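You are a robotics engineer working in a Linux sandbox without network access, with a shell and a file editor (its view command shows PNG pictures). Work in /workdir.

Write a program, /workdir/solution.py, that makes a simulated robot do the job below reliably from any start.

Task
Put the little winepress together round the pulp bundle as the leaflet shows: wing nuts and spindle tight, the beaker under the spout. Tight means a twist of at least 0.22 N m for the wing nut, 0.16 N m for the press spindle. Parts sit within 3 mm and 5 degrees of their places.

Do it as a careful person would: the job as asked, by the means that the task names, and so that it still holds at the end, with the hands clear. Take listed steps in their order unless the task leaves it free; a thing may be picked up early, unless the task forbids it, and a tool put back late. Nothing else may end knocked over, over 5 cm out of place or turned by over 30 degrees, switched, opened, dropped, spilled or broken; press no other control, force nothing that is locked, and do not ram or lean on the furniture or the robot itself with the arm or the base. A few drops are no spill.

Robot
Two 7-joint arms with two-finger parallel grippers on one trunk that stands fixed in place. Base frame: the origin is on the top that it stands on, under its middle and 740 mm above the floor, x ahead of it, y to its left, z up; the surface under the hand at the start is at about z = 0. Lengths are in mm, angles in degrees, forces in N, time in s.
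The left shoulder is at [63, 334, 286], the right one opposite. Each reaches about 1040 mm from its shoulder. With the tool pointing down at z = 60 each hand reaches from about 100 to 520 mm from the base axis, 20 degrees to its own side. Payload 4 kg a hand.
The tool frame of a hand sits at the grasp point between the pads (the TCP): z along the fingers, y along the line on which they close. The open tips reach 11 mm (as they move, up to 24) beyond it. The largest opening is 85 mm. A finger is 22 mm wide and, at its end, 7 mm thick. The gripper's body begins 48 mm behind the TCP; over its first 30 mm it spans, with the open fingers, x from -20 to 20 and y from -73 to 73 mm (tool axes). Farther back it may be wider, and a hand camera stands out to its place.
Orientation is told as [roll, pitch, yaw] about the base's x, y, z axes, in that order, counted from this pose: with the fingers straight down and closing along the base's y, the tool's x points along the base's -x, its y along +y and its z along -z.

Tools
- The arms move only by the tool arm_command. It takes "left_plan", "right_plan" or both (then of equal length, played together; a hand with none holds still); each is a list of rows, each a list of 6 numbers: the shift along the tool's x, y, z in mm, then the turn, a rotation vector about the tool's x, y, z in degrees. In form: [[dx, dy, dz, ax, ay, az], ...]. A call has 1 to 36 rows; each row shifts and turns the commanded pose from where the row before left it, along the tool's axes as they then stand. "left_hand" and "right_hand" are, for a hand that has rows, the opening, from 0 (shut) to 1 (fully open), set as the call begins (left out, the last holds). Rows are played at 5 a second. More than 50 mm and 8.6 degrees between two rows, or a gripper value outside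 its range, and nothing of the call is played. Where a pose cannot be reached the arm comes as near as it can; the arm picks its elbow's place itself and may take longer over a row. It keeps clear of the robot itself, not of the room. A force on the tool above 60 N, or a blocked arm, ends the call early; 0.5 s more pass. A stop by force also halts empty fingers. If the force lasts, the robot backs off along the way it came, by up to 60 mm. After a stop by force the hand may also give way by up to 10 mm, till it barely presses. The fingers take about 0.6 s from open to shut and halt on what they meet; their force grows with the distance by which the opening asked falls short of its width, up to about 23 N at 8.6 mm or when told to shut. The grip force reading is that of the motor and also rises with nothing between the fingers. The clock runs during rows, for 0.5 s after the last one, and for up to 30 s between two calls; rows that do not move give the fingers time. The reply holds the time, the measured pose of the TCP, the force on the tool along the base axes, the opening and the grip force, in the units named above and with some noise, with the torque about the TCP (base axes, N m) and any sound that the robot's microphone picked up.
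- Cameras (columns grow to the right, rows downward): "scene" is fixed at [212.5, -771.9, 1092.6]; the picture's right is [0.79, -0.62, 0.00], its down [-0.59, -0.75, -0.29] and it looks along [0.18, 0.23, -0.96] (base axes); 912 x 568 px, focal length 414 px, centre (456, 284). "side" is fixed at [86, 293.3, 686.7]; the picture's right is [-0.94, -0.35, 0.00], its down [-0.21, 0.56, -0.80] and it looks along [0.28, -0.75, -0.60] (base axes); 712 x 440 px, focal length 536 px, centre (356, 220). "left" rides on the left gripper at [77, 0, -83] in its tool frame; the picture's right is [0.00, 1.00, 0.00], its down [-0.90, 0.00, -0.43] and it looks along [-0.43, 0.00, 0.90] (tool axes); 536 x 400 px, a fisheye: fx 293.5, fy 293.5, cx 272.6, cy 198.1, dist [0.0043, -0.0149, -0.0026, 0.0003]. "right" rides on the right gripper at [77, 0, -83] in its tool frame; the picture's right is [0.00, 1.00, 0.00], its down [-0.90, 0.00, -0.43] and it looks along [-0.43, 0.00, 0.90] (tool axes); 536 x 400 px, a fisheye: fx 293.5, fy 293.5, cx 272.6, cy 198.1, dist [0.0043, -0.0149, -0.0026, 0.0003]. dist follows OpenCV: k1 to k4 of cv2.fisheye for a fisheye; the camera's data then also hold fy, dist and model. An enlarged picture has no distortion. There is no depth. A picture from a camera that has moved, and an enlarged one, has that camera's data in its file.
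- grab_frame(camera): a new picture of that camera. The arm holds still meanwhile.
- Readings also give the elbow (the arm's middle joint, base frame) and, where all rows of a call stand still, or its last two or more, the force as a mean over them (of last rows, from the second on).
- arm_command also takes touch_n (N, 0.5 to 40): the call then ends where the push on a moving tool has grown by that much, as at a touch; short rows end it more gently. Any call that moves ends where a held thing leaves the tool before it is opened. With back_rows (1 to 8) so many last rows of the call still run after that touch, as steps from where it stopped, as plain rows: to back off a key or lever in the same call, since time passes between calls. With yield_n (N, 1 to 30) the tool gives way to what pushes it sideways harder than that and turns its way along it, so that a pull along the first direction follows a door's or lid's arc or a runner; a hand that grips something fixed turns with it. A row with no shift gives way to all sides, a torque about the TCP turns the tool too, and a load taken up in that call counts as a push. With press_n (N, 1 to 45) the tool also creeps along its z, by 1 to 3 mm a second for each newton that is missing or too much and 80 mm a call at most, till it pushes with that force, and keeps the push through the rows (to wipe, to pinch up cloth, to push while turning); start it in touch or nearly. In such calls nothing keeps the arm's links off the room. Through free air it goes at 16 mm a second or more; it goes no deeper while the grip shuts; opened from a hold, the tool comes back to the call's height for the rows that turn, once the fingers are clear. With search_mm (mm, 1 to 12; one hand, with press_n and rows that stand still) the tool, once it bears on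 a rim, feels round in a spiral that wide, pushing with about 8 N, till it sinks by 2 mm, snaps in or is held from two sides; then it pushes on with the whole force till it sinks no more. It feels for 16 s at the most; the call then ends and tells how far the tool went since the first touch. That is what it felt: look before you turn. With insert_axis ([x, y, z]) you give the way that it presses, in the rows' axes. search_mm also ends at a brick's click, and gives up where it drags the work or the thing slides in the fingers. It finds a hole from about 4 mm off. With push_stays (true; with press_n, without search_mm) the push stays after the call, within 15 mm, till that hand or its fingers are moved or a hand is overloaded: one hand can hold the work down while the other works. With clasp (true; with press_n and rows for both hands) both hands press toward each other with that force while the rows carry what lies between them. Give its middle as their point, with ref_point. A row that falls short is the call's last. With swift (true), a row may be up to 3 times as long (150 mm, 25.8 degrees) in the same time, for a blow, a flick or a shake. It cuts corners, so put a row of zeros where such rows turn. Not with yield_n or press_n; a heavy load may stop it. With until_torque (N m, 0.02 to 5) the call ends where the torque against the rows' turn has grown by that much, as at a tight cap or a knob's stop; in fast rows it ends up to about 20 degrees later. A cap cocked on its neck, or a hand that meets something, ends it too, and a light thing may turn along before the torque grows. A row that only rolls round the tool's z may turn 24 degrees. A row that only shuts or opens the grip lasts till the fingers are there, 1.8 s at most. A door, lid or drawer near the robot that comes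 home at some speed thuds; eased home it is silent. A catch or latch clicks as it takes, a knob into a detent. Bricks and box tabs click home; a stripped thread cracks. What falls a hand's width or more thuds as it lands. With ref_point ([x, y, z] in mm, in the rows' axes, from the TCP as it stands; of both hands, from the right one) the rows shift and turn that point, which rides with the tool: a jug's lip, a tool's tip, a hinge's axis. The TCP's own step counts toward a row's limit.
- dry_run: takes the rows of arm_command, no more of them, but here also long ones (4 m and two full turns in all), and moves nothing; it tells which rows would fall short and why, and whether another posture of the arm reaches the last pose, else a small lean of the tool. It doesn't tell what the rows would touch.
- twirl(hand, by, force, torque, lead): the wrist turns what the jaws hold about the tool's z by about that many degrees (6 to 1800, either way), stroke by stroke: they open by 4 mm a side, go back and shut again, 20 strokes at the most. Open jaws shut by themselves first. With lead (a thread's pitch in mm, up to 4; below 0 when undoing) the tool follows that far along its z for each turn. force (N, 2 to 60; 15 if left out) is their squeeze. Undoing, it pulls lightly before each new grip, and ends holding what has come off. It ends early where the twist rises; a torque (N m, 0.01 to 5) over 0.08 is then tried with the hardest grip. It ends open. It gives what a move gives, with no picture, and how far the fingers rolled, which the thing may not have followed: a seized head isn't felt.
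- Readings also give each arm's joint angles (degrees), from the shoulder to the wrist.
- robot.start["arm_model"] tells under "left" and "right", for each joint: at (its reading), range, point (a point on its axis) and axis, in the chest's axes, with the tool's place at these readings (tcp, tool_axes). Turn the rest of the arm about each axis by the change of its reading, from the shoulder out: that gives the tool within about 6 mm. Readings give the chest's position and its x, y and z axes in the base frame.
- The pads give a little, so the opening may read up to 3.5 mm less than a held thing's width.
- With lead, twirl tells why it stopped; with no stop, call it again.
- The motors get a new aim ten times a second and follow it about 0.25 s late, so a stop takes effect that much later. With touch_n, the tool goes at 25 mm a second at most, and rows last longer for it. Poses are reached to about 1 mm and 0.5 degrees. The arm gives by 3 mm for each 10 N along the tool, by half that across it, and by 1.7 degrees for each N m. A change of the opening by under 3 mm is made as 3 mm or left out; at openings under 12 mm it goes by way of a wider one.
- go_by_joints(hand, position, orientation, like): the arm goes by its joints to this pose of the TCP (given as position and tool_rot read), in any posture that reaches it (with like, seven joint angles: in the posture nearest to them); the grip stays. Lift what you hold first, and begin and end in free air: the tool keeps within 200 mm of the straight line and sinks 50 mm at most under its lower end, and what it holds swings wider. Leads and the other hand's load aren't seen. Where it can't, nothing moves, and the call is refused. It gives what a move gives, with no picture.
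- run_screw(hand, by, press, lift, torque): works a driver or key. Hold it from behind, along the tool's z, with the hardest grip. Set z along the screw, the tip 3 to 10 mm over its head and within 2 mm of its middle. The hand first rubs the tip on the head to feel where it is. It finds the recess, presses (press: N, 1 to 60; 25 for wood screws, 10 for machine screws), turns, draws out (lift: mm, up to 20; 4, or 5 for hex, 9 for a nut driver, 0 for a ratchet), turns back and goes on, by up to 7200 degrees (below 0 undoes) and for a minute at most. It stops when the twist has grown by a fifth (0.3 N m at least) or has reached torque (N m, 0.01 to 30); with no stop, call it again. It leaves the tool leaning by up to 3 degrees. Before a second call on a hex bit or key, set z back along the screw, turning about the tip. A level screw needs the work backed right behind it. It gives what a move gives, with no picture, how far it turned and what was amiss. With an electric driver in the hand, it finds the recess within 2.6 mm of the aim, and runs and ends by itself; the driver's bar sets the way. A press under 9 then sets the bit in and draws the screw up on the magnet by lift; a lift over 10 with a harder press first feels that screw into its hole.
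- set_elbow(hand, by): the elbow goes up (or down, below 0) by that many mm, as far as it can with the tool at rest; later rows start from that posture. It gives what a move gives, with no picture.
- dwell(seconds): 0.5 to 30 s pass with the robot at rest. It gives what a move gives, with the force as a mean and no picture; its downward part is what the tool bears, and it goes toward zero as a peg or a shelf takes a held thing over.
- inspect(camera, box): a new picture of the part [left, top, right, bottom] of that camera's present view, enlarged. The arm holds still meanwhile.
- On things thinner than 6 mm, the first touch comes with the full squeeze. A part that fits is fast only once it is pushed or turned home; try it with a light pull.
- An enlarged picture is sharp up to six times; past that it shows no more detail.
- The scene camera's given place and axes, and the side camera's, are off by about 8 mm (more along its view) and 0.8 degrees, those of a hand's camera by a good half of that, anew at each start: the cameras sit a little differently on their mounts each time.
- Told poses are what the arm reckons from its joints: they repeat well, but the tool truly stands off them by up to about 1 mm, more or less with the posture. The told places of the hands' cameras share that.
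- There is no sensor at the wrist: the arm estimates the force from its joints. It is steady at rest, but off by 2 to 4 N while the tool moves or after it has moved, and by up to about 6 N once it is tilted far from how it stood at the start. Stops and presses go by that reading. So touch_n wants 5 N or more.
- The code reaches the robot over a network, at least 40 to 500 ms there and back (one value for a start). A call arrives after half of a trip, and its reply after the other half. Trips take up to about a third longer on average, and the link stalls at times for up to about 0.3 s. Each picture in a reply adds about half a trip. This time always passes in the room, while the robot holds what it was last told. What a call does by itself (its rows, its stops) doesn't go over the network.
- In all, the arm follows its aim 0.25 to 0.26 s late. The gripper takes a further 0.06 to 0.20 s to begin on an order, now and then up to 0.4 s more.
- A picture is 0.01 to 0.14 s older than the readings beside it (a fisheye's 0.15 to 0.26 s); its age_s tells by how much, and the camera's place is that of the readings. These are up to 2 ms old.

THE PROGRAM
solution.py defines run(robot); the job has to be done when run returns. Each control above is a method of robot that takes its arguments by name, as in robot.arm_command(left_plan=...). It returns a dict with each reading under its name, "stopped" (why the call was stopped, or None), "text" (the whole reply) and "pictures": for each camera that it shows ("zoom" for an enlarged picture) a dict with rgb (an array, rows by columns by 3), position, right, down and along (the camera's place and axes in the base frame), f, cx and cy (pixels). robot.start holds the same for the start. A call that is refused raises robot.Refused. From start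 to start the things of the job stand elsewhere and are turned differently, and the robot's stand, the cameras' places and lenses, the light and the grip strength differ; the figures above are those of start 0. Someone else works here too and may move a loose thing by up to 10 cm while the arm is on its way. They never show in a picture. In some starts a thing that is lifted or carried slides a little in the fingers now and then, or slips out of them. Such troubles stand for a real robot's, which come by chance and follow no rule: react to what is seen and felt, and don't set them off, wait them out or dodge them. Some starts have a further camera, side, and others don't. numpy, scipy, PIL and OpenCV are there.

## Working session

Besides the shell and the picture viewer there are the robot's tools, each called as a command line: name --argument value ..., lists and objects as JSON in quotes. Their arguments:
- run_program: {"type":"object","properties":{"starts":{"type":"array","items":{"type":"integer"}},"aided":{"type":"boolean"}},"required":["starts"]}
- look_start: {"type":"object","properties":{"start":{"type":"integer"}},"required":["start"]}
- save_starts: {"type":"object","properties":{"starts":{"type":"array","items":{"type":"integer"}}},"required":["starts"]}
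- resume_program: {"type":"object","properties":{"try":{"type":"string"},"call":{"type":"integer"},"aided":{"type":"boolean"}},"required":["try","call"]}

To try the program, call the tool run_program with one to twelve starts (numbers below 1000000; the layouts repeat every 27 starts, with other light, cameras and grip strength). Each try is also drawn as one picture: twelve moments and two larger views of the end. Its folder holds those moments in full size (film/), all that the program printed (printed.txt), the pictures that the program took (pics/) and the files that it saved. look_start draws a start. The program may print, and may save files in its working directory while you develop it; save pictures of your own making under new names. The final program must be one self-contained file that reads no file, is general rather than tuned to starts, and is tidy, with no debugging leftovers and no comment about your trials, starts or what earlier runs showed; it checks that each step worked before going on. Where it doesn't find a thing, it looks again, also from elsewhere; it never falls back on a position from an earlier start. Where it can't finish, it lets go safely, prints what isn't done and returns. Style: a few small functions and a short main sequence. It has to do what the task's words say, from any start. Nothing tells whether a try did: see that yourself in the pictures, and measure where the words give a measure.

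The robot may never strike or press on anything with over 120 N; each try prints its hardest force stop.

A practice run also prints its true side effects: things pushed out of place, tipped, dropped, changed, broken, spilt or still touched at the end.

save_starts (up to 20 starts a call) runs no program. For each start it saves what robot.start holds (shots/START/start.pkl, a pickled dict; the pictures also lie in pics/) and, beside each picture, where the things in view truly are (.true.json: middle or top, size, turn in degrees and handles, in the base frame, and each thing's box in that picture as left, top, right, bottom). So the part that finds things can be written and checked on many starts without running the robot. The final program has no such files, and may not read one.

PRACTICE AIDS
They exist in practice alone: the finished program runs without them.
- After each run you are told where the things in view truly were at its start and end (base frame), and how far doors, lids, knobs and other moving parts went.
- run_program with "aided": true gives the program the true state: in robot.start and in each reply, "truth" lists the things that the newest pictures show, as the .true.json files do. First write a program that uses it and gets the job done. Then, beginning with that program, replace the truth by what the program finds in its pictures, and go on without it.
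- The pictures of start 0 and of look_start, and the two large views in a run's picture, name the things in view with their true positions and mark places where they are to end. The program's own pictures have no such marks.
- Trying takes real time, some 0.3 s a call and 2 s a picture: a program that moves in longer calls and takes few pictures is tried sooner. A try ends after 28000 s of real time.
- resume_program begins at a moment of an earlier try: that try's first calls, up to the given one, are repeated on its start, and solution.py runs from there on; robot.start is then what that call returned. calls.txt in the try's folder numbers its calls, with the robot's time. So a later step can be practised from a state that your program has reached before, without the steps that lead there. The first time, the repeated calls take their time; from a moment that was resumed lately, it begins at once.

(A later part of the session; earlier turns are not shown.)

View /workdir/my/m.png

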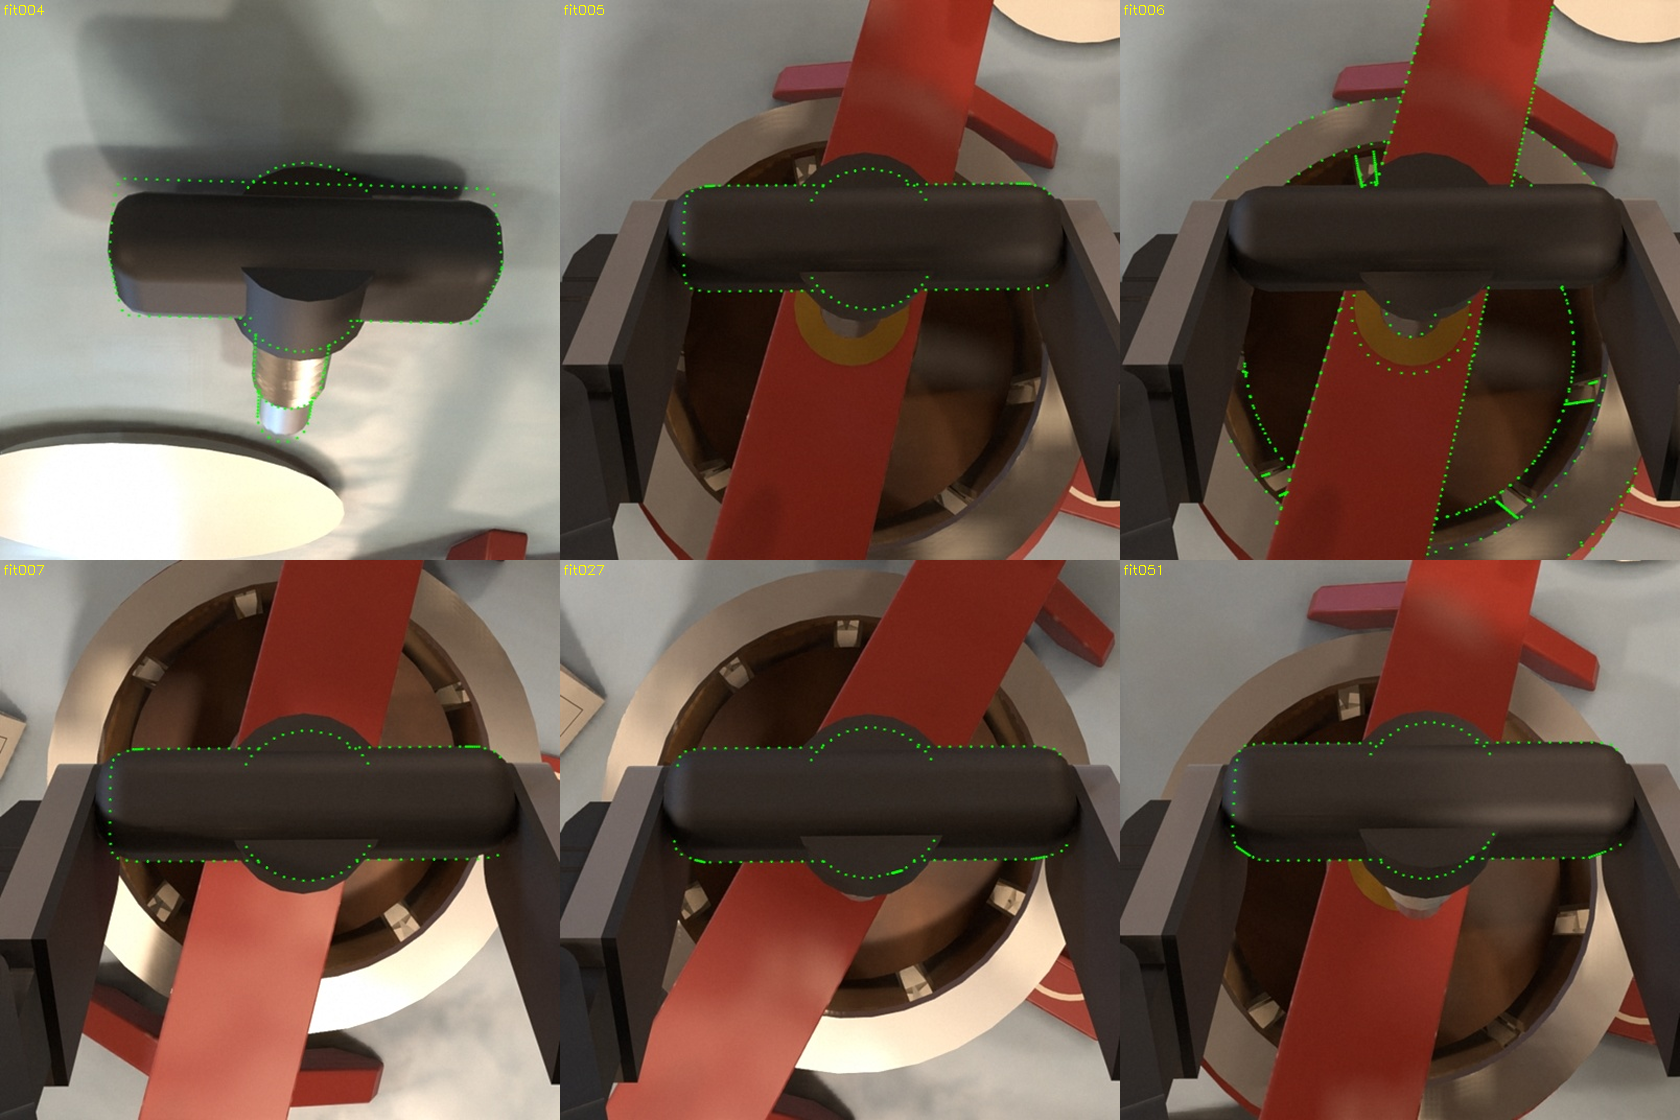

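```bash
cd /workdir && ls && wc -l src/*.py && cat src/10_geometry.py src/20_shapes.py src/30_vision.py
```

```text
all_truth.txt
build.py
dv.py
g1.py
g2.py
g3.py
g4.py
geo.py
ld.py
lg.sh
lib0.py
lib1.py
mk.py
mont.py
my
pics
runs
shots
solution.py
src
st.py
start0
t1.py
tb.py
tc.py
tcol.py
td.py
te.py
tf.py
tj.py
tk.py
tp.py
ts.py
tt.py
tv.py
x1.py
x2.py
x3.py
x4.py
   65 src/10_geometry.py
  163 src/20_shapes.py
  166 src/30_vision.py
  146 src/35_parts.py
  189 src/40_motion.py
  199 src/50_bench.py
   49 src/55_grips.py
  252 src/60_work.py
   16 src/dev.py
 1245 total
"""Put the little winepress together with the right arm, guided by its hand camera.

Parts are found by matching their edges to pictures. Poses are 4 x 4 matrices; lengths are
in mm and angles in degrees. A part's origin is the middle of its underside.
"""
from functools import lru_cache, partial
from itertools import product

import cv2
import numpy as np
from scipy.optimize import least_squares
from scipy.spatial import ConvexHull
from scipy.spatial.transform import Rotation

norm = np.linalg.norm
inv = np.linalg.inv


class Failed(Exception):
    """A step did not work; the message says what went wrong."""


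# ---------------------------------------------------------------- geometry

def pose(x=0, y=0, z=0, yaw=0, pitch=0, roll=0):
    T = np.eye(4)
    T[:3, :3] = Rotation.from_euler('xyz', [roll, pitch, yaw], degrees=True).as_matrix()
    T[:3, 3] = x, y, z
    return T


def step(rows):
    """The poses that rows of a shift and a rotation vector stand for."""
    rows = np.asarray(rows, float)
    T = np.zeros(rows.shape[:-1] + (4, 4))
    turns = Rotation.from_rotvec(np.radians(rows[..., 3:]).reshape(-1, 3)).as_matrix()
    T[..., :3, :3] = turns.reshape(rows.shape[:-1] + (3, 3))
    T[..., :3, 3], T[..., 3, 3] = rows[..., :3], 1
    return T


def gap(A, B):
    """The shift and the rotation vector that lead from A to B, in the axes of A."""
    D = inv(A) @ B
    turn = Rotation.from_matrix(D[..., :3, :3]).as_rotvec()
    return np.concatenate([D[..., :3, 3], np.degrees(turn)], -1)


def placed(T, points):
    return points @ np.swapaxes(T[..., :3, :3], -1, -2) + T[..., None, :3, 3]


def raised(T, by):
    return pose(z=by) @ T


def bearing(v):
    return np.degrees(np.arctan2(v[..., 1], v[..., 0]))


def tilt(T):
    return np.degrees(np.arccos(np.clip(T[..., 2, 2], -1, 1)))


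DOWN = pose(pitch=180)


# ---------------------------------------------------------------- shapes

def circle(r, z, x=0, y=0, start=0, end=360, corners=48):
    a = np.radians(np.linspace(start, end, corners + 1))
    return np.column_stack([x + r * np.cos(a), y + r * np.sin(a), np.full_like(a, z)])


def rod(r, z0, z1, x=0, y=0):
    return np.vstack([circle(r, z, x, y, corners=int(np.clip(r, 16, 32)))[1:] for z in (z0, z1)])


def box(xs, ys, zs):
    return np.array(list(product(xs, ys, zs)), float)


def wall(r0, r1, z0, z1):
    """A ring, as convex pieces."""
    return [np.vstack([circle(r, z, 0, 0, a, a + 30, 2) for r in (r0, r1) for z in (z0, z1)])
            for a in range(0, 360, 30)]


def dots(line, spacing):
    """Points spread along a line, each followed by the line's direction there."""
    line = np.asarray(line, float)
    pieces = np.diff(line, axis=0)
    lengths = norm(pieces, axis=1)
    ends = np.cumsum(lengths)
    count = max(1, round(ends[-1] / spacing))
    along = (np.arange(count) + 0.5) / count * ends[-1]
    i = np.searchsorted(ends, along)
    ways = pieces[i] / lengths[i, None]
    return np.hstack([line[i + 1] - ways * (ends[i] - along)[:, None], ways])


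def creases(solid, spacing):
    """Dots on the edges of a convex solid, each followed by the two planes that meet there."""
    hull = ConvexHull(solid)
    planes = hull.equations
    return np.array([[*dot, *planes[i], *planes[j]]
                     for i, near in enumerate(hull.neighbors) for k, j in enumerate(near)
                     if j > i and planes[i, :3] @ planes[j, :3] < 0.9999
                     for dot in dots(solid[np.delete(hull.simplices[i], k)], spacing)])


class Shape:
    """Convex solids whose outlines show, further lines that show, and solids that only add bulk."""

    def __init__(self, outlined, lines=(), bulk=(), spacing=3):
        self.solids = [*outlined, *bulk]
        self.creases = np.vstack([np.zeros((0, 14))] + [creases(solid, spacing) for solid in outlined])
        self.marks = np.vstack([np.zeros((0, 6))] + [dots(line, spacing) for line in lines])
        skin = np.vstack(self.solids + [creases(solid, 12)[:, :3] for solid in self.solids])
        self.skin = skin[np.unique(np.round(skin / 5), axis=0, return_index=True)[1]]
        faces = [np.unique(ConvexHull(solid).equations.round(3), axis=0) for solid in self.solids]
        self.faces = np.array([np.resize(f, (max(map(len, faces)), 4)) for f in faces])

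    def outline(self, eye):
        """The points at which an eye may see an edge, and the edges' directions."""
        facing = self.creases[:, 6:].reshape(-1, 2, 4) @ [*eye, 1] > 0
        edges = np.vstack([self.marks, self.creases[facing[:, 0] != facing[:, 1], :6]])
        return edges[:, :3], edges[:, 3:]

    def hides(self, points, eye, grown):
        """Which points are behind this shape as seen from eye, if it is grown by so much."""
        normals, offsets = self.faces[..., :3], self.faces[..., 3] - grown
        a, b = np.tensordot(points, normals, (1, 2)) + offsets, normals @ eye + offsets
        t = a / (a - b + 1e-9)
        enter, leave = np.where(a > 0, t, 0).max(2), np.where(b > 0, t, 1).min(2)
        return ((enter < leave) & ~((a > 0) & (b > 0)).any(2)).any(1)


class Group:
    """Shapes that move as one, each with its pose in their common frame."""

    def __init__(self, members):
        self.members = members

    def outline(self, eye):
        pieces = [(X, *shape.outline(placed(inv(X), eye[None])[0])) for shape, X in self.members]
        return (np.vstack([placed(X, points) for X, points, _ in pieces]),
                np.vstack([ways @ X[:3, :3].T for X, _, ways in pieces]))

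    def hides(self, points, eye, grown):
        return np.any([shape.hides(placed(inv(X), points), placed(inv(X), eye[None])[0], grown)
                       for shape, X in self.members], axis=0)


def finger_reach(width):
    """How far the fingertips stand out beyond the TCP."""
    return 24.3 - 57 * (1 - np.cos(np.arcsin(width / 114 - 0.099)))


@lru_cache(None)
def gripper(width):
    tip, y = finger_reach(width), width / 2
    solids = [box((-20, 20), (-45, 45), (-106, -50)), box((-56, 0), (-19, 19), (-127, -83)),
              box((0, 78), (-45, 45), (-180, -140)), rod(44, -310, -104),
              np.vstack([box((89, 101), (-15, 15), (-90, -122)), box((30, 80), (-15, 15), (-104, -122))])]
    for s in (-1, 1):
        solids += [np.vstack([box((-11, 11), (s * y, s * (y + 7)), (tip,)),
                              box((-11, 11), (s * y, s * (y + 14)), (tip - 14, tip - 38))]),
                   np.vstack([box((-17, 17), (s * y, s * (y + 26)), (tip - 40,)),
                              box((-19, 19), (s * 5, s * (64 + width / 9)), (-60, -90))])]
    return Shape([], bulk=solids)


def press_shape():
    posts = [rod(*sizes, x) for x in (-125, 125) for sizes in ((8, 46, 172), (4, 172, 202))]
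    bulk = [rod(91.8, 50, 70), rod(72, 70, 76), box((-34, 34), (-147, -70), (0, 4)),
            box((-30, 30), (-88, -70), (4, 50)), box((-11, 11), (-111, -88), (53, 66)),
            box((-139, 139), (-17, 17), (18, 46))] + [box((x, x + 24), (-95, 95), (0, 34)) for x in (-137, 113)]
    lines = [circle(r, 70, start=-80, end=260) for r in (87.7, 91.8)]
    lines += [circle(r, 4, 0, -116, 150, 390) for r in (24.5, 27.8)]
    lines += [[(-34, -105, 4), (-34, -147, 4), (34, -147, 4), (34, -105, 4)]]
    for slot, (y, z, half) in product(SLOTS, ((-4.7, 18.3, 16), (4.6, 18.3, 16), (11.1, 20.6, 23))):
        lines.append(placed(slot, box((-half, half), (y,), (z,))))
    return Shape(posts, lines, bulk, 6)


def stave_shape():
    solid = np.vstack([box((-17, 17), (-3, 3), (2.5, 91.5)), box((-15.5, 15.5), (-4.5, 4.5), (2.5, 91.5)),
                       box((-14.5, 14.5), (-2.5, 2.5), (0, 94))])
    return Shape([solid], spacing=2.5)


def beam_shape():
    holes = [circle(r, 18, x) for r, x in ((6, 0), (14.5, 0), (4.5, -125), (4.5, 125))]
    top = box((-141, 141), (-17, 17), (18,))[[0, 1, 3, 2, 0]]
    return Shape([box((-141, 141), (-17, 17), (0, 18))], [top, *holes])


def nut_shape():
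    corners = (9, 3), (19, 5.5), (23, 14.5), (21, 22.5), (14.3, 22.7), (9, 13)
    wings = [np.array([(s * x, y, z) for x, z in corners for y in (-2, 2)]) for s in (-1, 1)]
    return Shape([rod(9.4, 0, 12.6), *wings], [circle(4.3, 0), circle(4.3, 12.6), circle(9.4, 12.6)], spacing=1.5)


def spindle_shape():
    bar = np.vstack([box((-x, x), (-y, y), (60.5 - z, 60.5 + z))
                     for x, y, z in ((27.3, 4.7, 5), (24.3, 7.7, 5), (24.3, 4.7, 8), (26.4, 6.8, 7.1))])
    pilot = np.vstack([rod(2.7, 0, 1), rod(5.2, 3, 21)])
    return Shape([bar, pilot, rod(6.4, 21, 49.5), rod(10.2, 49.5, 68)], spacing=1.5)


def leaflet_shape():
    sheet = np.array([(149, 210, 257), (0, 210, 0), (0, -210, 0), (149, -210, 257)])
    return Shape([], [sheet], [np.vstack([sheet, box((240,), (-210, 210), (0,))])], 10)


SLOTS = [pose(yaw=40 * k - 160) @ pose(0, 59.5, 58) for k in range(9)]
PRESS, STAVE, BEAM, NUT, SPINDLE = press_shape(), stave_shape(), beam_shape(), nut_shape(), spindle_shape()
BUNDLE = Shape([np.vstack([rod(49.5, 9.5, 25), rod(47.5, 4, 31.5), rod(40, 0, 1)])], [circle(10.2, 55)] * 3,
               [rod(10.2, 32, 55)])
HOOP = Shape([], [circle(56.2, 19), circle(70.5, 19), circle(70.5, 0)],
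             wall(56.2, 70.5, 16, 19) + wall(68, 70.5, 0, 16), 4)
FOLLOWER = Shape([rod(52, 0, 13), rod(20, 13, 42)], [circle(52, 13), circle(13, 45)])
BEAKER = Shape([np.vstack([rod(22.2, 0, 1), rod(24.8, 37, 38)])], [circle(24.8, 38), circle(22, 38)], spacing=2)
BLOCK = Shape([box((-27.7, 27.7), (-27.7, 27.7), (0, 30))], [circle(7.8, 30)])
RACK = Shape([box((-79, 79), (-65, 65), (0, 20))], spacing=5)
LEAFLET = leaflet_shape()
TRUNK = Shape([], bulk=[rod(50, 0, 150), rod(25, 0, 900), rod(55, 0, 330, 60, -330), rod(55, 0, 330, 60, 330)])


# ---------------------------------------------------------------- pictures

def camera_pose(picture):
    T = np.eye(4)
    T[:3] = np.column_stack([picture[key] for key in ('right', 'down', 'along', 'position')])
    return T


def to_pixels(lens, points):
    """Where points given in the camera's axes show in its picture."""
    xy, depth = points[..., :2], points[..., 2:]
    if lens.get('model') == 'fisheye':
        r = np.hypot(xy[..., :1], xy[..., 1:]) + 1e-9
        angle = np.minimum(np.arctan2(r, depth), 1.3)
        xy = xy / r * angle * np.polyval([*lens['dist'][::-1], 1], angle ** 2)
    else:
        xy = xy / np.maximum(depth, 1)
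    return xy * (lens['f'], lens.get('fy', lens['f'])) + (lens['cx'], lens['cy'])


def sample(image, pixels):
    flat = pixels.reshape(-1, pixels.shape[-2], 2).astype(np.float32)
    values = cv2.remap(image, flat, None, cv2.INTER_LINEAR, borderMode=cv2.BORDER_REPLICATE)
    return values.reshape(pixels.shape[:-1] + image.shape[2:])


def blurred(image, sigma):
    return cv2.GaussianBlur(image, (0, 0), sigma)


def edge_field(image):
    """For each pixel the doubled direction across its edge: a vector of length 1 on a clear one."""
    gx, gy = (cv2.Sobel(blurred(image, 0.7), -1, *d) for d in ((1, 0), (0, 1)))
    energy = (gx ** 2 + gy ** 2).sum(2)
    scale = cv2.dilate(energy, np.ones((3, 3))) + 0.02 + 4 * np.median(energy)
    return np.dstack([(gx ** 2 - gy ** 2).sum(2), (2 * gx * gy).sum(2)]) / scale[..., None]


def doubled(normals):
    x, y = normals.T
    return np.column_stack([x * x - y * y, 2 * x * y])


class View:
    """A picture of the hand camera."""

    mount = np.eye(4)  # the camera on the tool, as told
    error = np.eye(4)  # how it truly stands off that

    def __init__(self, picture, width, load=()):
        self.lens, self.told = picture, camera_pose(picture)
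        self.tool = self.told @ inv(View.mount)
        self.riders = [(gripper(round(width)), self.tool, 1)] + [(shape, self.tool @ X, 3) for shape, X in load]
        self.image = np.log(picture['rgb'].astype(np.float32) + 25)
        self.field = edge_field(self.image)

    @property
    def camera(self):
        return self.told @ View.error

    def pixels(self, X, points):
        return to_pixels(self.lens, placed(inv(self.camera) @ X, points))

    def shows(self, points, things=()):
        """Which points are in the picture, and hidden neither by the gripper nor by things."""
        uv, eye = self.pixels(np.eye(4), points), self.camera[:3, 3]
        free = ((uv > 4) & (uv < np.array(self.image.shape[1::-1]) - 5)).all(1)
        for shape, X, grown in self.riders + [(*thing, -0.4) for thing in things]:
            free[free] = ~shape.hides(placed(inv(X), points[free]), placed(inv(X), eye[None])[0], grown)
        return free

    def edges(self, shape, X, others):
        """The edge points of a shape at X that show, and the normals of the edges in the picture."""
        points, ways = shape.outline((inv(X) @ self.camera)[:3, 3])
        shown = self.shows(placed(X, points), [(shape, X), *others])
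        points, ways = points[shown], ways[shown]
        along = self.pixels(X, points + 0.1 * ways) - self.pixels(X, points)
        return points, along[:, ::-1] * (1, -1) / (norm(along, axis=1, keepdims=True) + 1e-9)

    def offsets(self, uv, normals, reach):
        """How far along their normals the nearest edges lie from uv, and how much each is worth."""
        t = np.arange(-reach - 1.5, reach + 1.6, 0.5)
        at = uv[:, None] + t[:, None] * normals[:, None]
        profile = sum(sample(self.image, at + s * normals[:, None, ::-1] * (1, -1)) for s in (-1.5, 0, 1.5)) / 3
        slope = norm(profile[:, 4:] - profile[:, :-4], axis=2)
        left, mid, right, t = slope[:, :-2], slope[:, 1:-1], slope[:, 2:], t[3:-3]
        peaks = np.where((mid >= left) & (mid > right), mid, 0)
        best = np.arange(len(uv)), (np.sqrt(peaks) * np.exp(-(t / reach) ** 2)).argmax(1)
        offset = t[best[1]] + 0.25 * ((left - right) / np.minimum(left - 2 * mid + right, -1e-6))[best].clip(-1, 1)
        return offset, peaks[best] ** 2 / (peaks[best] ** 2 + 0.004) / (1 + (3 * offset / reach) ** 2)


def agreement(views, edges, poses, blur=0.7):
    """How well edge points, carried to each of the poses, lie on like edges of the pictures."""
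    total = sum((sample(blurred(view.field, blur), view.pixels(poses, points)) * doubled(normals)).sum((-1, -2))
                for view, (points, normals) in zip(views, edges) if len(points))
    return total / max(30, sum(len(points) for points, _ in edges)) + np.zeros(poses.shape[:-2])


def refine(shape, views, others, place, d, spread):
    """Gauss-Newton steps that draw the edges of a shape at place(d) onto those in the pictures."""
    for reach in (4, 3, 2, 2):
        matrix, vector = np.diag(spread ** -2.0), -d / spread ** 2
        poses = place(d + np.vstack([np.zeros(6), 0.05 * np.eye(6)]))
        for view in views:
            points, normals = view.edges(shape, poses[0], others)
            if len(points):
                uv = view.pixels(poses, points)
                offset, weight = view.offsets(uv[0], normals, reach)
                slopes = ((uv[1:] - uv[0]) * normals).sum(2) / 0.05
                matrix += slopes * weight @ slopes.T
                vector += slopes * weight @ offset
        d = d + np.linalg.solve(matrix, vector)
    return d


def fit(shape, X, views, spread, others=(), pivot=None):
    """The pose near X where a shape matches the pictures best, and how well it does (0 to 1).

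    spread tells how far off X may be, along and about the axes of pivot (or its own).
    """
    pivot, spread = X if pivot is None else pivot, np.maximum(spread, 0.01)
    random = np.random.default_rng(0)

    def place(d):
        return pivot @ step(d) @ inv(pivot) @ X

    best = np.zeros((1, 6))
    for share in (1, 0.45, 0.2, 0.1):
        edges = [view.edges(shape, place(best[0]), others) for view in views]
        every = sum(len(points) for points, _ in edges) // 200 + 1
        edges = [(points[::every], normals[::every]) for points, normals in edges]
        view, points = max(zip(views, (points for points, _ in edges)), key=lambda pair: len(pair[1]))
        if len(points) < 4:
            return X, 0
        noise = random.normal(size=(1200, 6)) * spread * share
        scatter = view.pixels(place(best[0] + noise[:50]), points).std(0).mean()
        tries = np.vstack([best, np.resize(best, noise.shape) + noise])
        scores = agreement(views, edges, place(tries), np.clip(scatter / 5, 0.8, 5))
        best = tries[np.argsort(-scores * (1 - 0.008 * ((tries / spread) ** 2).sum(1)))[:30]]
    X = place(refine(shape, views, others, place, best[0], spread))
    return X, float(agreement(views, [view.edges(shape, X, others) for view in views], X))


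def calibrate(views, press):
    """Find how the camera truly sits from several views of the press; returns the press's pose."""
    press = pose(*press[:2, 3], 0, bearing(press[:3, 0]))
    fits = [(view, *fit(PRESS, press, [view], (6, 6, 5, 0.7, 0.7, 2))) for view in views]
    log('calibration fits', [round(q, 2) for _, _, q in fits])  #dev
    fits = [(view, X, view.edges(PRESS, X, ())[0]) for view, X, quality in fits if quality > 0.42]
    if len(fits) < 3:
        raise Failed('the pictures do not show the base clearly')
    seen = [(view, points, view.pixels(X, points)) for view, X, points in fits]
    spread = np.array([5, 5, 5, 0.6, 0.6, 0.6, 10, 10, 0.3, 0.1, 0.1, 5])

    def misfit(d):
        View.error = step(d[:6])
        errors = [view.pixels(press @ step(d[6:]), points) - uv for view, points, uv in seen]
        return np.concatenate([error.ravel() / 8 for error in errors] + [d / spread])

    d = least_squares(misfit, np.zeros(12), loss='soft_l1').x
    log('calibrated', d.round(2).tolist(), round(abs(misfit(d)[:-12]).mean() * 8, 2))  #dev
    View.error = step(d[:6])
    return press @ step(d[6:])
```

```bash
cd /workdir && cat src/00*.py src/35_parts.py src/40_motion.py
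```

```text
# ---------------------------------------------------------------- the parts, and finding them

class Kind:
    """A kind of part.

    In a close view its edges match at least as well as match. tint is its hue, saturation and
    brightness against the table, each with its scatter, and spots are points that show it.
    It looks the same after a turn by period (0: by any). rests are the
    ways in which it can lie, give or take slack in mm and degrees. Each pinch is a frame between
    the pads with its y along their closing, the width there, how far the fingertips go below it,
    and how far they may lean.
    """

    def __init__(self, name, shape, match, tint, spots, period=0, pinches=(), rests=(np.eye(4),), slack=0.4):
        self.name, self.shape, self.tint, self.spots = name, shape, np.array(tint), np.array(spots, float)
        self.match, self.period, self.pinches, self.rests, self.slack = match, period, pinches, rests, slack
        self.middle = (shape.skin.min(0) + shape.skin.max(0)) / 2
        self.radius = norm(shape.skin - self.middle, axis=1).max()

    def pivot(self, X):
        """The middle of such a part at X, with the table's axes."""
        return pose(*placed(X, self.middle[None])[0])

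    def likeness(self, colours):
        """How much colours (logarithms, against the table) look like this kind: 0 to 1."""
        red, green, blue = np.moveaxis(colours, -1, 0)
        hue = np.degrees(np.arctan2(blue - green, red - green))
        offsets = np.stack([(hue - self.tint[0, 0] + 180) % 360 - 180,
                            np.hypot(red - green, blue - green) - self.tint[1, 0],
                            (red + green + blue) / 3 - self.tint[2, 0]], -1)
        return np.exp(-0.5 * ((offsets / self.tint[:, 1]) ** 2).sum(-1)).astype(np.float32)

    def stances(self):
        """The poses in which such a part can rest with its middle over the origin."""
        for rest in self.rests:
            rest = pose(*-self.pivot(rest)[:2, 3]) @ rest
            period = self.period if tilt(rest) < 45 else 360
            for yaw in np.linspace(0, period, int(np.radians(period) * self.radius / 6) + 1, endpoint=False):
                yield pose(yaw=yaw) @ rest

    def fit(self, X, views, others, reach, slack=None):
        """The pose of such a part that lies within about reach of X, and how well it matches."""
        slack = slack or self.slack
        turn = np.degrees(reach / self.radius) if self.period or tilt(X) > 45 else 0
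        return fit(self.shape, X, views, (reach, reach, slack, slack, slack, turn), others, self.pivot(X))


def all_round(frame, *pinch, by=15, over=180):
    return [(pose(yaw=yaw) @ frame, *pinch) for yaw in range(0, over, by)]


ANY = (0, 1000)
OAK = (-51, 9), (0.44, 0.16), ANY
KINDS = {kind.name: kind for kind in (
    Kind('base', PRESS, 0.2, ((-12, 10), (0.5, 0.2), ANY), circle(89, 70, corners=12), 360),
    Kind('leaflet', LEAFLET, 0.2, ((-47, 20), (0.14, 0.1), (0.05, 0.4)), box((10,), range(-200, 201, 25), (17,)), 360),
    Kind('rack', RACK, 0.2, OAK, box((-70, -26, 26, 70), (-60, -24, 24, 60), (20,)), 180),
    Kind('block', BLOCK, 0.2, OAK, box((-20, 20), (-20, 20), (30,)), 90),
    Kind('beam', BEAM, 0.35, ((-9, 10), (0.78, 0.25), ANY), box((-135, -90, -40, 40, 90, 135), (-10, 10), (18,)), 180,
         [(pose(z=10), 34, 7, 30)]),
    Kind('hoop', HOOP, 0.35, (ANY, (0.07, 0.15), (0.15, 0.5)), circle(63, 19, corners=12), 0,
         all_round(pose(0, 63, 14), 15, 4, 20, over=360)),
    Kind('follower', FOLLOWER, 0.33, ((-37, 10), (0.41, 0.15), (-0.67, 0.35)), circle(40, 13, corners=12), 0,
         all_round(pose(z=34), 40, 8, 40)),
    Kind('bundle', BUNDLE, 0.18, ((-5, 18), (0.27, 0.12), ANY), circle(32, 32, corners=12), 0,
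         all_round(pose(z=47), 20.5, 8, 40), (pose(z=4),), 2),
    Kind('stave', STAVE, 0.33, OAK, box((-12, 0, 12), (0,), (10, 47, 84)), 180,
         [(pose(z=84), 9, 10, 45), (pose(z=84, yaw=90), 34, 3.5, 50)], (pose(z=4.5, roll=90),), 1),
    Kind('beaker', BEAKER, 0.26, ((60, 55), (0.08, 0.1), (-0.42, 0.25)), circle(22, 34, corners=12), 0,
         all_round(pose(z=30), 48, 6, 45) + all_round(pose(0, 22.7, 32), 3, 6, 30, over=360)),
    Kind('spindle', SPINDLE, 0.22, (ANY, (0.11, 0.12), (-0.95, 0.25)), box((-22, -11, 0, 11, 22), (0,), (60,)), 180,
         [(pose(z=60.5, yaw=90), 54.5, 8, 50)], (pose(z=10.3, roll=90),), 3),
    Kind('nut', NUT, 0.25, ((-67, 10), (0.65, 0.25), ANY), [(-17, 0, 14), (0, 0, 6), (17, 0, 14)], 180,
         [(pose(z=14.5, yaw=90), 46, 7.5, 45)], (pose(z=9.4, roll=90),), 2),
)}
POCKETS = [pose(x, y, 5) for x in (-52, 0, 52) for y in (-48, 0, 48)]
IN_BLOCK = [pose(z=5, yaw=yaw) for yaw in range(0, 180, 15)]


class Part:
    def __init__(self, kind, X):
        self.kind, self.X = kind, X
        self.origin, self.seat, self.done = None, None, False

    @property
    def skin(self):
        return placed(self.X, self.kind.shape.skin)


class Chart:
    """The table as seen from straight above, put together from several views."""

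    cell = 3
    grid = np.stack(np.meshgrid(np.arange(-90, 750, cell), np.arange(-1030, 362, cell), [0.0]), -1)[:, :, 0]

    def __init__(self, views, things):
        self.views, self.things = views, things
        self.layer = lru_cache(None)(self.draw_layer)
        self.table = np.zeros(3)
        self.table = np.median(self.draw_layer(0)[60:-60, 20:-80, 2:].reshape(-1, 3), axis=0)
        bare = blurred((np.ptp(self.layer(0)[..., 2:], axis=2) < 0.18).astype(np.float32), 4) > 0.8
        patches = cv2.findContours(bare.astype(np.uint8), cv2.RETR_EXTERNAL, cv2.CHAIN_APPROX_SIMPLE)[0]
        self.top = cv2.fillConvexPoly(np.zeros(bare.shape), cv2.convexHull(max(patches, key=cv2.contourArea)), 1)

    def draw_layer(self, z):
        """The edge field and the colours in the plane at height z."""
        total, weight = 0, 0
        coarse = self.grid[2::4, 2::4] + (0, 0, z)
        for view in self.views:
            image = sample(blurred(view.image, 0.6), view.pixels(pose(z=z), self.grid)) - self.table.astype(np.float32)
            seen = view.shows(coarse.reshape(-1, 3), self.things).reshape(coarse.shape[:2])
            seen = seen * (400 / norm(coarse - view.camera[:3, 3], axis=2)) ** 4
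            seen = cv2.resize(cv2.erode(seen, np.ones((2, 2))), image.shape[1::-1])[..., None]
            total, weight = total + np.dstack([edge_field(image), image]) * seen, weight + seen
        return (total / (weight + 1e-3)).astype(np.float32)

    def likeness(self, kind, X):
        """How well the colours at a pose suit a kind of part."""
        colours = [sample(self.layer(6 * round(p[2] / 6)), (p[None, :2] - self.grid[0, 0, :2]) / self.cell)[0, 2:]
                   for p in placed(X, kind.spots)]
        return kind.likeness(np.array(colours)).mean()

    def matches(self, kind, room, count):
        """The free places at which the chart looks most like a part of that kind."""
        def at(maps, point):
            x, y = np.round(point[:2] / self.cell).astype(int)
            return np.roll(maps(6 * round(point[2] / 6)), (-y, -x), (0, 1))

        tints = lru_cache(None)(lambda z: kind.likeness(self.layer(z)[..., 2:]))
        edges = lru_cache(None)(lambda z: blurred(self.layer(z)[..., :2], 0.7))
        stances, scores = list(kind.stances()), []
        for X in stances:
            points, ways = kind.shape.outline(placed(inv(X), np.array([[0, 0, 600]]))[0])
            points, ways = placed(X, points), ways @ X[:3, :3].T
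            use = np.flatnonzero((abs(ways[:, 2]) < 0.5) & (points[:, 2] < 105))
            use = use[::len(use) // 40 + 1]
            outline = sum(at(edges, p) @ d for p, d in zip(points[use], -doubled(ways[use, :2]).astype(np.float32)))
            scores.append(outline / len(use) * sum(at(tints, p) for p in placed(X, kind.spots)) / len(kind.spots))
        best, which, found = np.max(scores, 0) * self.top * (room.height(self.grid) < 10), np.argmax(scores, 0), []
        for _ in range(count):
            cell = np.unravel_index(best.argmax(), best.shape)
            found.append(pose(*self.grid[cell]) @ stances[which[cell]])
            cv2.circle(best, (int(cell[1]), int(cell[0])), 6, 0, -1)
        return found


# ---------------------------------------------------------------- the arm

SHOULDER = np.array([60, -330, 286])
UPPER_ARM, FOREARM, HAND = 421, 314, 310
MAP_CORNER, MAP_CELL, MAP_SIZE = np.array([-200, -1200]), 2, (900, 600)


def joints(T):
    """The joint angles (7 x ...) at which the arm reaches tool poses T with its elbow up."""
    def turn(a, b, axis):
        return np.arctan2((np.cross(a, b) * axis).sum(-1), (a * b).sum(-1))

    way = T[..., :3, 2]
    wrist = T[..., :3, 3] - HAND * way - SHOULDER
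    span = norm(wrist, axis=-1)
    swing = np.arctan2(wrist[..., 1], wrist[..., 0])
    elbow = np.arccos(np.clip((span ** 2 - UPPER_ARM ** 2 - FOREARM ** 2) / (2 * UPPER_ARM * FOREARM), -1, 1))
    lift = np.arccos(wrist[..., 2] / span) - np.arctan2(FOREARM * np.sin(elbow), UPPER_ARM + FOREARM * np.cos(elbow))
    out = np.sin(lift + elbow)
    forearm = np.stack([out * np.cos(swing), out * np.sin(swing), np.cos(lift + elbow)], -1)
    across = np.stack([-np.sin(swing), np.cos(swing), 0 * swing], -1)
    hinge = np.cross(forearm, way)
    bend = np.arctan2(norm(hinge, axis=-1), (forearm * way).sum(-1))
    return np.degrees([swing, lift, 0 * swing, elbow, turn(across, hinge, -forearm), bend,
                       turn(hinge, -T[..., :3, 1], -way)])


def strain(T):
    """How awkward tool poses are for the arm: infinite out of reach, 0 in easy reach."""
    swing, _, _, elbow, twist, bend, spin = joints(T)
    slack = np.array([(143.5 - elbow) / 10, (elbow - 10) / 25, (113 - bend) / 15, (bend - 12) / 15,
                      (150 - abs(twist)) / 50, (165 - abs(spin)) / 50, (150 - abs(swing)) / 30])
    return np.where(slack.min(0) > 0, (np.clip(1 - slack, 0, 1) ** 2).sum(0), np.inf)


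def line(A, B, mm=45, degrees=8):
    """Poses after A on the straight way to B."""
    d = gap(A, B)
    count = int(max(norm(d[:3]) / mm, norm(d[3:]) / degrees)) + 1
    return A @ step(np.outer(np.arange(1, count + 1) / count, d))


def to_polar(T):
    """A tool pose as radius and bearing from the shoulder, height, lean about x and y, and yaw."""
    offset, axis = T[:3, 3] - SHOULDER, np.cross([0, 0, -1], T[:3, 2])
    lean = axis / (norm(axis) + 1e-9) * (180 - tilt(T))
    yaw = bearing((inv(step([0, 0, 0, *lean])) @ T @ DOWN)[:3, 0])
    return np.array([norm(offset[:2]), bearing(offset), T[2, 3], lean[0], lean[1], yaw])


def from_polar(p):
    r, swing, z, lean_x, lean_y, yaw = np.transpose(p)
    x, y, o = SHOULDER[0] + r * np.cos(np.radians(swing)), SHOULDER[1] + r * np.sin(np.radians(swing)), 0 * r
    return step(np.stack([x, y, z, lean_x, lean_y, o], -1)) @ step(np.stack([o, o, o, o, o, yaw], -1)) @ DOWN


def overhead(p, height, lean):
    """Polar pose p lifted to height, with that share of its lean, and drawn into easy reach."""
    p = np.array([p[0], p[1], max(p[2], height), p[3] * lean, p[4] * lean, p[5]])
    radii = p[0] + np.array(sorted(range(-250, 251, 10), key=abs))
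    elbows = joints(from_polar([[r, *p[1:]] for r in radii]))[3]
    p[0] = radii[np.argmax((elbows > 22) & (elbows < 141) & (radii > 130))]
    return p


def routes(A, B):
    """Ways from A to B: up, round the shoulder and down again."""
    a, b = to_polar(A), to_polar(B)
    for height, lean, wrap in product((0, 160, 230, 290, 350, 400), (1, 0), (0, 360, -360)):
        end = b + [0, 0, 0, 0, 0, wrap]
        if abs(end[5] - a[5]) > 400:
            continue
        corners, path = [a, overhead(a, height, lean), overhead(end, height, lean), end], [A[None]]
        for p, q in zip(corners, corners[1:]):
            fine = from_polar(np.linspace(p, q, 9))
            d = gap(fine[:-1], fine[1:])
            count = int(np.ceil(8 * max(norm(d[:, :3], axis=1).max() / 45, norm(d[:, 3:], axis=1).max() / 8.2) - 0.01))
            path += [from_polar(np.linspace(p, q, count + 1))] * (count > 0)
        yield np.concatenate(path)


class Room:
    """How high things stand on the table, as a map with a close margin and one with a wide one."""

    def __init__(self, things):
        heights = np.zeros(MAP_SIZE, np.float32)
        solids = [placed(X, solid) for shape, X in things for solid in shape.solids]
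        for solid in sorted(solids, key=lambda s: s[:, 2].max()):
            cells = np.round((solid[:, :2] - MAP_CORNER) / MAP_CELL).astype(np.int32)
            cv2.fillConvexPoly(heights, cv2.convexHull(cells), float(solid[:, 2].max()))
        self.close, self.wide = (cv2.dilate(heights, cv2.getStructuringElement(cv2.MORPH_ELLIPSE, (n, n))) + above
                                 for n, above in ((3, 1), (17, 14)))

    def height(self, points, wide=False):
        cells = np.round((points[..., :2] - MAP_CORNER) / MAP_CELL).astype(int)
        cells = np.clip(cells, 0, np.array(MAP_SIZE[::-1]) - 1)
        return (self.wide if wide else self.close)[cells[..., 1], cells[..., 0]]

    def hits(self, T, points, wide=False):
        """Whether the points, carried to each of the poses T, would touch anything."""
        at = placed(T, points)
        return (at[..., 2] < self.height(at, wide)).any(-1)

    def cost(self, path, points):
        """The length of a path, with more for close passes; infinite if it is barred."""
        if np.isinf(strain(path[2:])).any() or (abs(np.diff(joints(path[2:])[[4, 6]])) > 60).any():
            return np.inf
        fine = (path[:-1, None] @ step(gap(path[:-1], path[1:])[:, None] * [[0], [1 / 3], [2 / 3]])).reshape(-1, 4, 4)
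        clear_of_ends = np.minimum(*(norm(gap(end, fine), axis=1) for end in path[[0, -1]]))
        if self.hits(fine[clear_of_ends > 12], points).any():
            return np.inf
        return len(path) + 3 * self.hits(fine[clear_of_ends > 40], points, wide=True).sum()


class Hand:
    """The right hand: where it is, where it was sent, and its moves."""

    def __init__(self, robot):
        self.robot = robot
        self.read(robot.start)
        self.aim = self.at

    def read(self, reply):
        roll, pitch, yaw = reply['right_tool_rot']
        self.at = pose(*reply['right_position'], yaw, pitch, roll) @ DOWN
        self.width, self.twist = reply['right_grip_width'], reply['right_torque'][2]
        self.reply = reply  #dev
        return reply['stopped']

    def rows(self, path):
        """The rows that lead through the poses of path, rounded as the arm takes them, and where they end."""
        rows, T = [], self.aim
        for goal in path:
            row = gap(T, goal)
            rows.append(row[:3].round(1).tolist() + row[3:].round(2).tolist())
            T = T @ step(rows[-1])
        return rows, T

    def play(self, path, width=None, **options):
        """Run through the poses of path. Returns why the move was stopped, or None."""
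        if width is not None:
            options['right_hand'] = width / 85
        for first in range(0, len(path), 36):
            start, part = self.aim, path[first:first + 36]
            rows, end = self.rows(part)
            stopped = self.read(self.robot.arm_command(right_plan=rows, **options))
            self.aim = end
            trace(self, len(part), options)  #dev
            if stopped and 'measured one' not in stopped:
                fine = np.concatenate([line(A, B, 0.2, 0.2) for A, B in zip([start, *part], part)])
                self.aim = fine[norm(gap(self.at, fine), axis=1).argmin()]
            if 'measured one' in (stopped or '') or norm(gap(self.aim, self.at)) > 4:
                self.aim = self.at
            if stopped:
                return stopped
        return None

    def move(self, goal, mm=45, wait=0, **options):
        """Go straight to goal, by mm in each row, and stay for wait rows."""
        return self.play([*line(self.aim, goal, mm), *[goal] * wait], **options)

    def roll(self, angle, pace, sink=0, wait=0, **options):
        """After wait rows, turn clockwise about the tool's axis by pace in each row, and sink along it."""
        shares = [0] * wait + [*np.linspace(0, 1, int(abs(angle) / pace) + 2)[1:]]
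        return self.play([self.aim @ pose(z=sink * share, yaw=angle * share) for share in shares], **options)

    def toward(self, goal):
        """The aim that brings the hand to a goal near by, given how it now stands off its aim."""
        return self.aim @ inv(self.at) @ goal

    def grip(self, width):
        self.play([self.aim], width)
        return self.width

    def can_follow(self, path):
        every = len(path) // 36 + 1
        reply = self.robot.dry_run(right_plan=self.rows(path[::-1][::every][::-1])[0])
        if 'fall short' in reply['text']: log('  dry run:', reply['text'][:300])  #dev
        return 'fall short' not in reply['text']

    def go_by_joints(self, goal):
        """Go to goal, in free air, and end with the elbow up."""
        turn = Rotation.from_matrix((goal @ DOWN)[:3, :3]).as_euler('xyz', degrees=True)
        stopped = self.read(self.robot.go_by_joints(
            hand='right', position=goal[:3, 3].tolist(), orientation=turn.tolist(), like=joints(goal).tolist()))
        self.aim = self.at if stopped else goal
        trace(self, 0, 'joints')  #devcat: 'src/00*.py': No such file or directory
```

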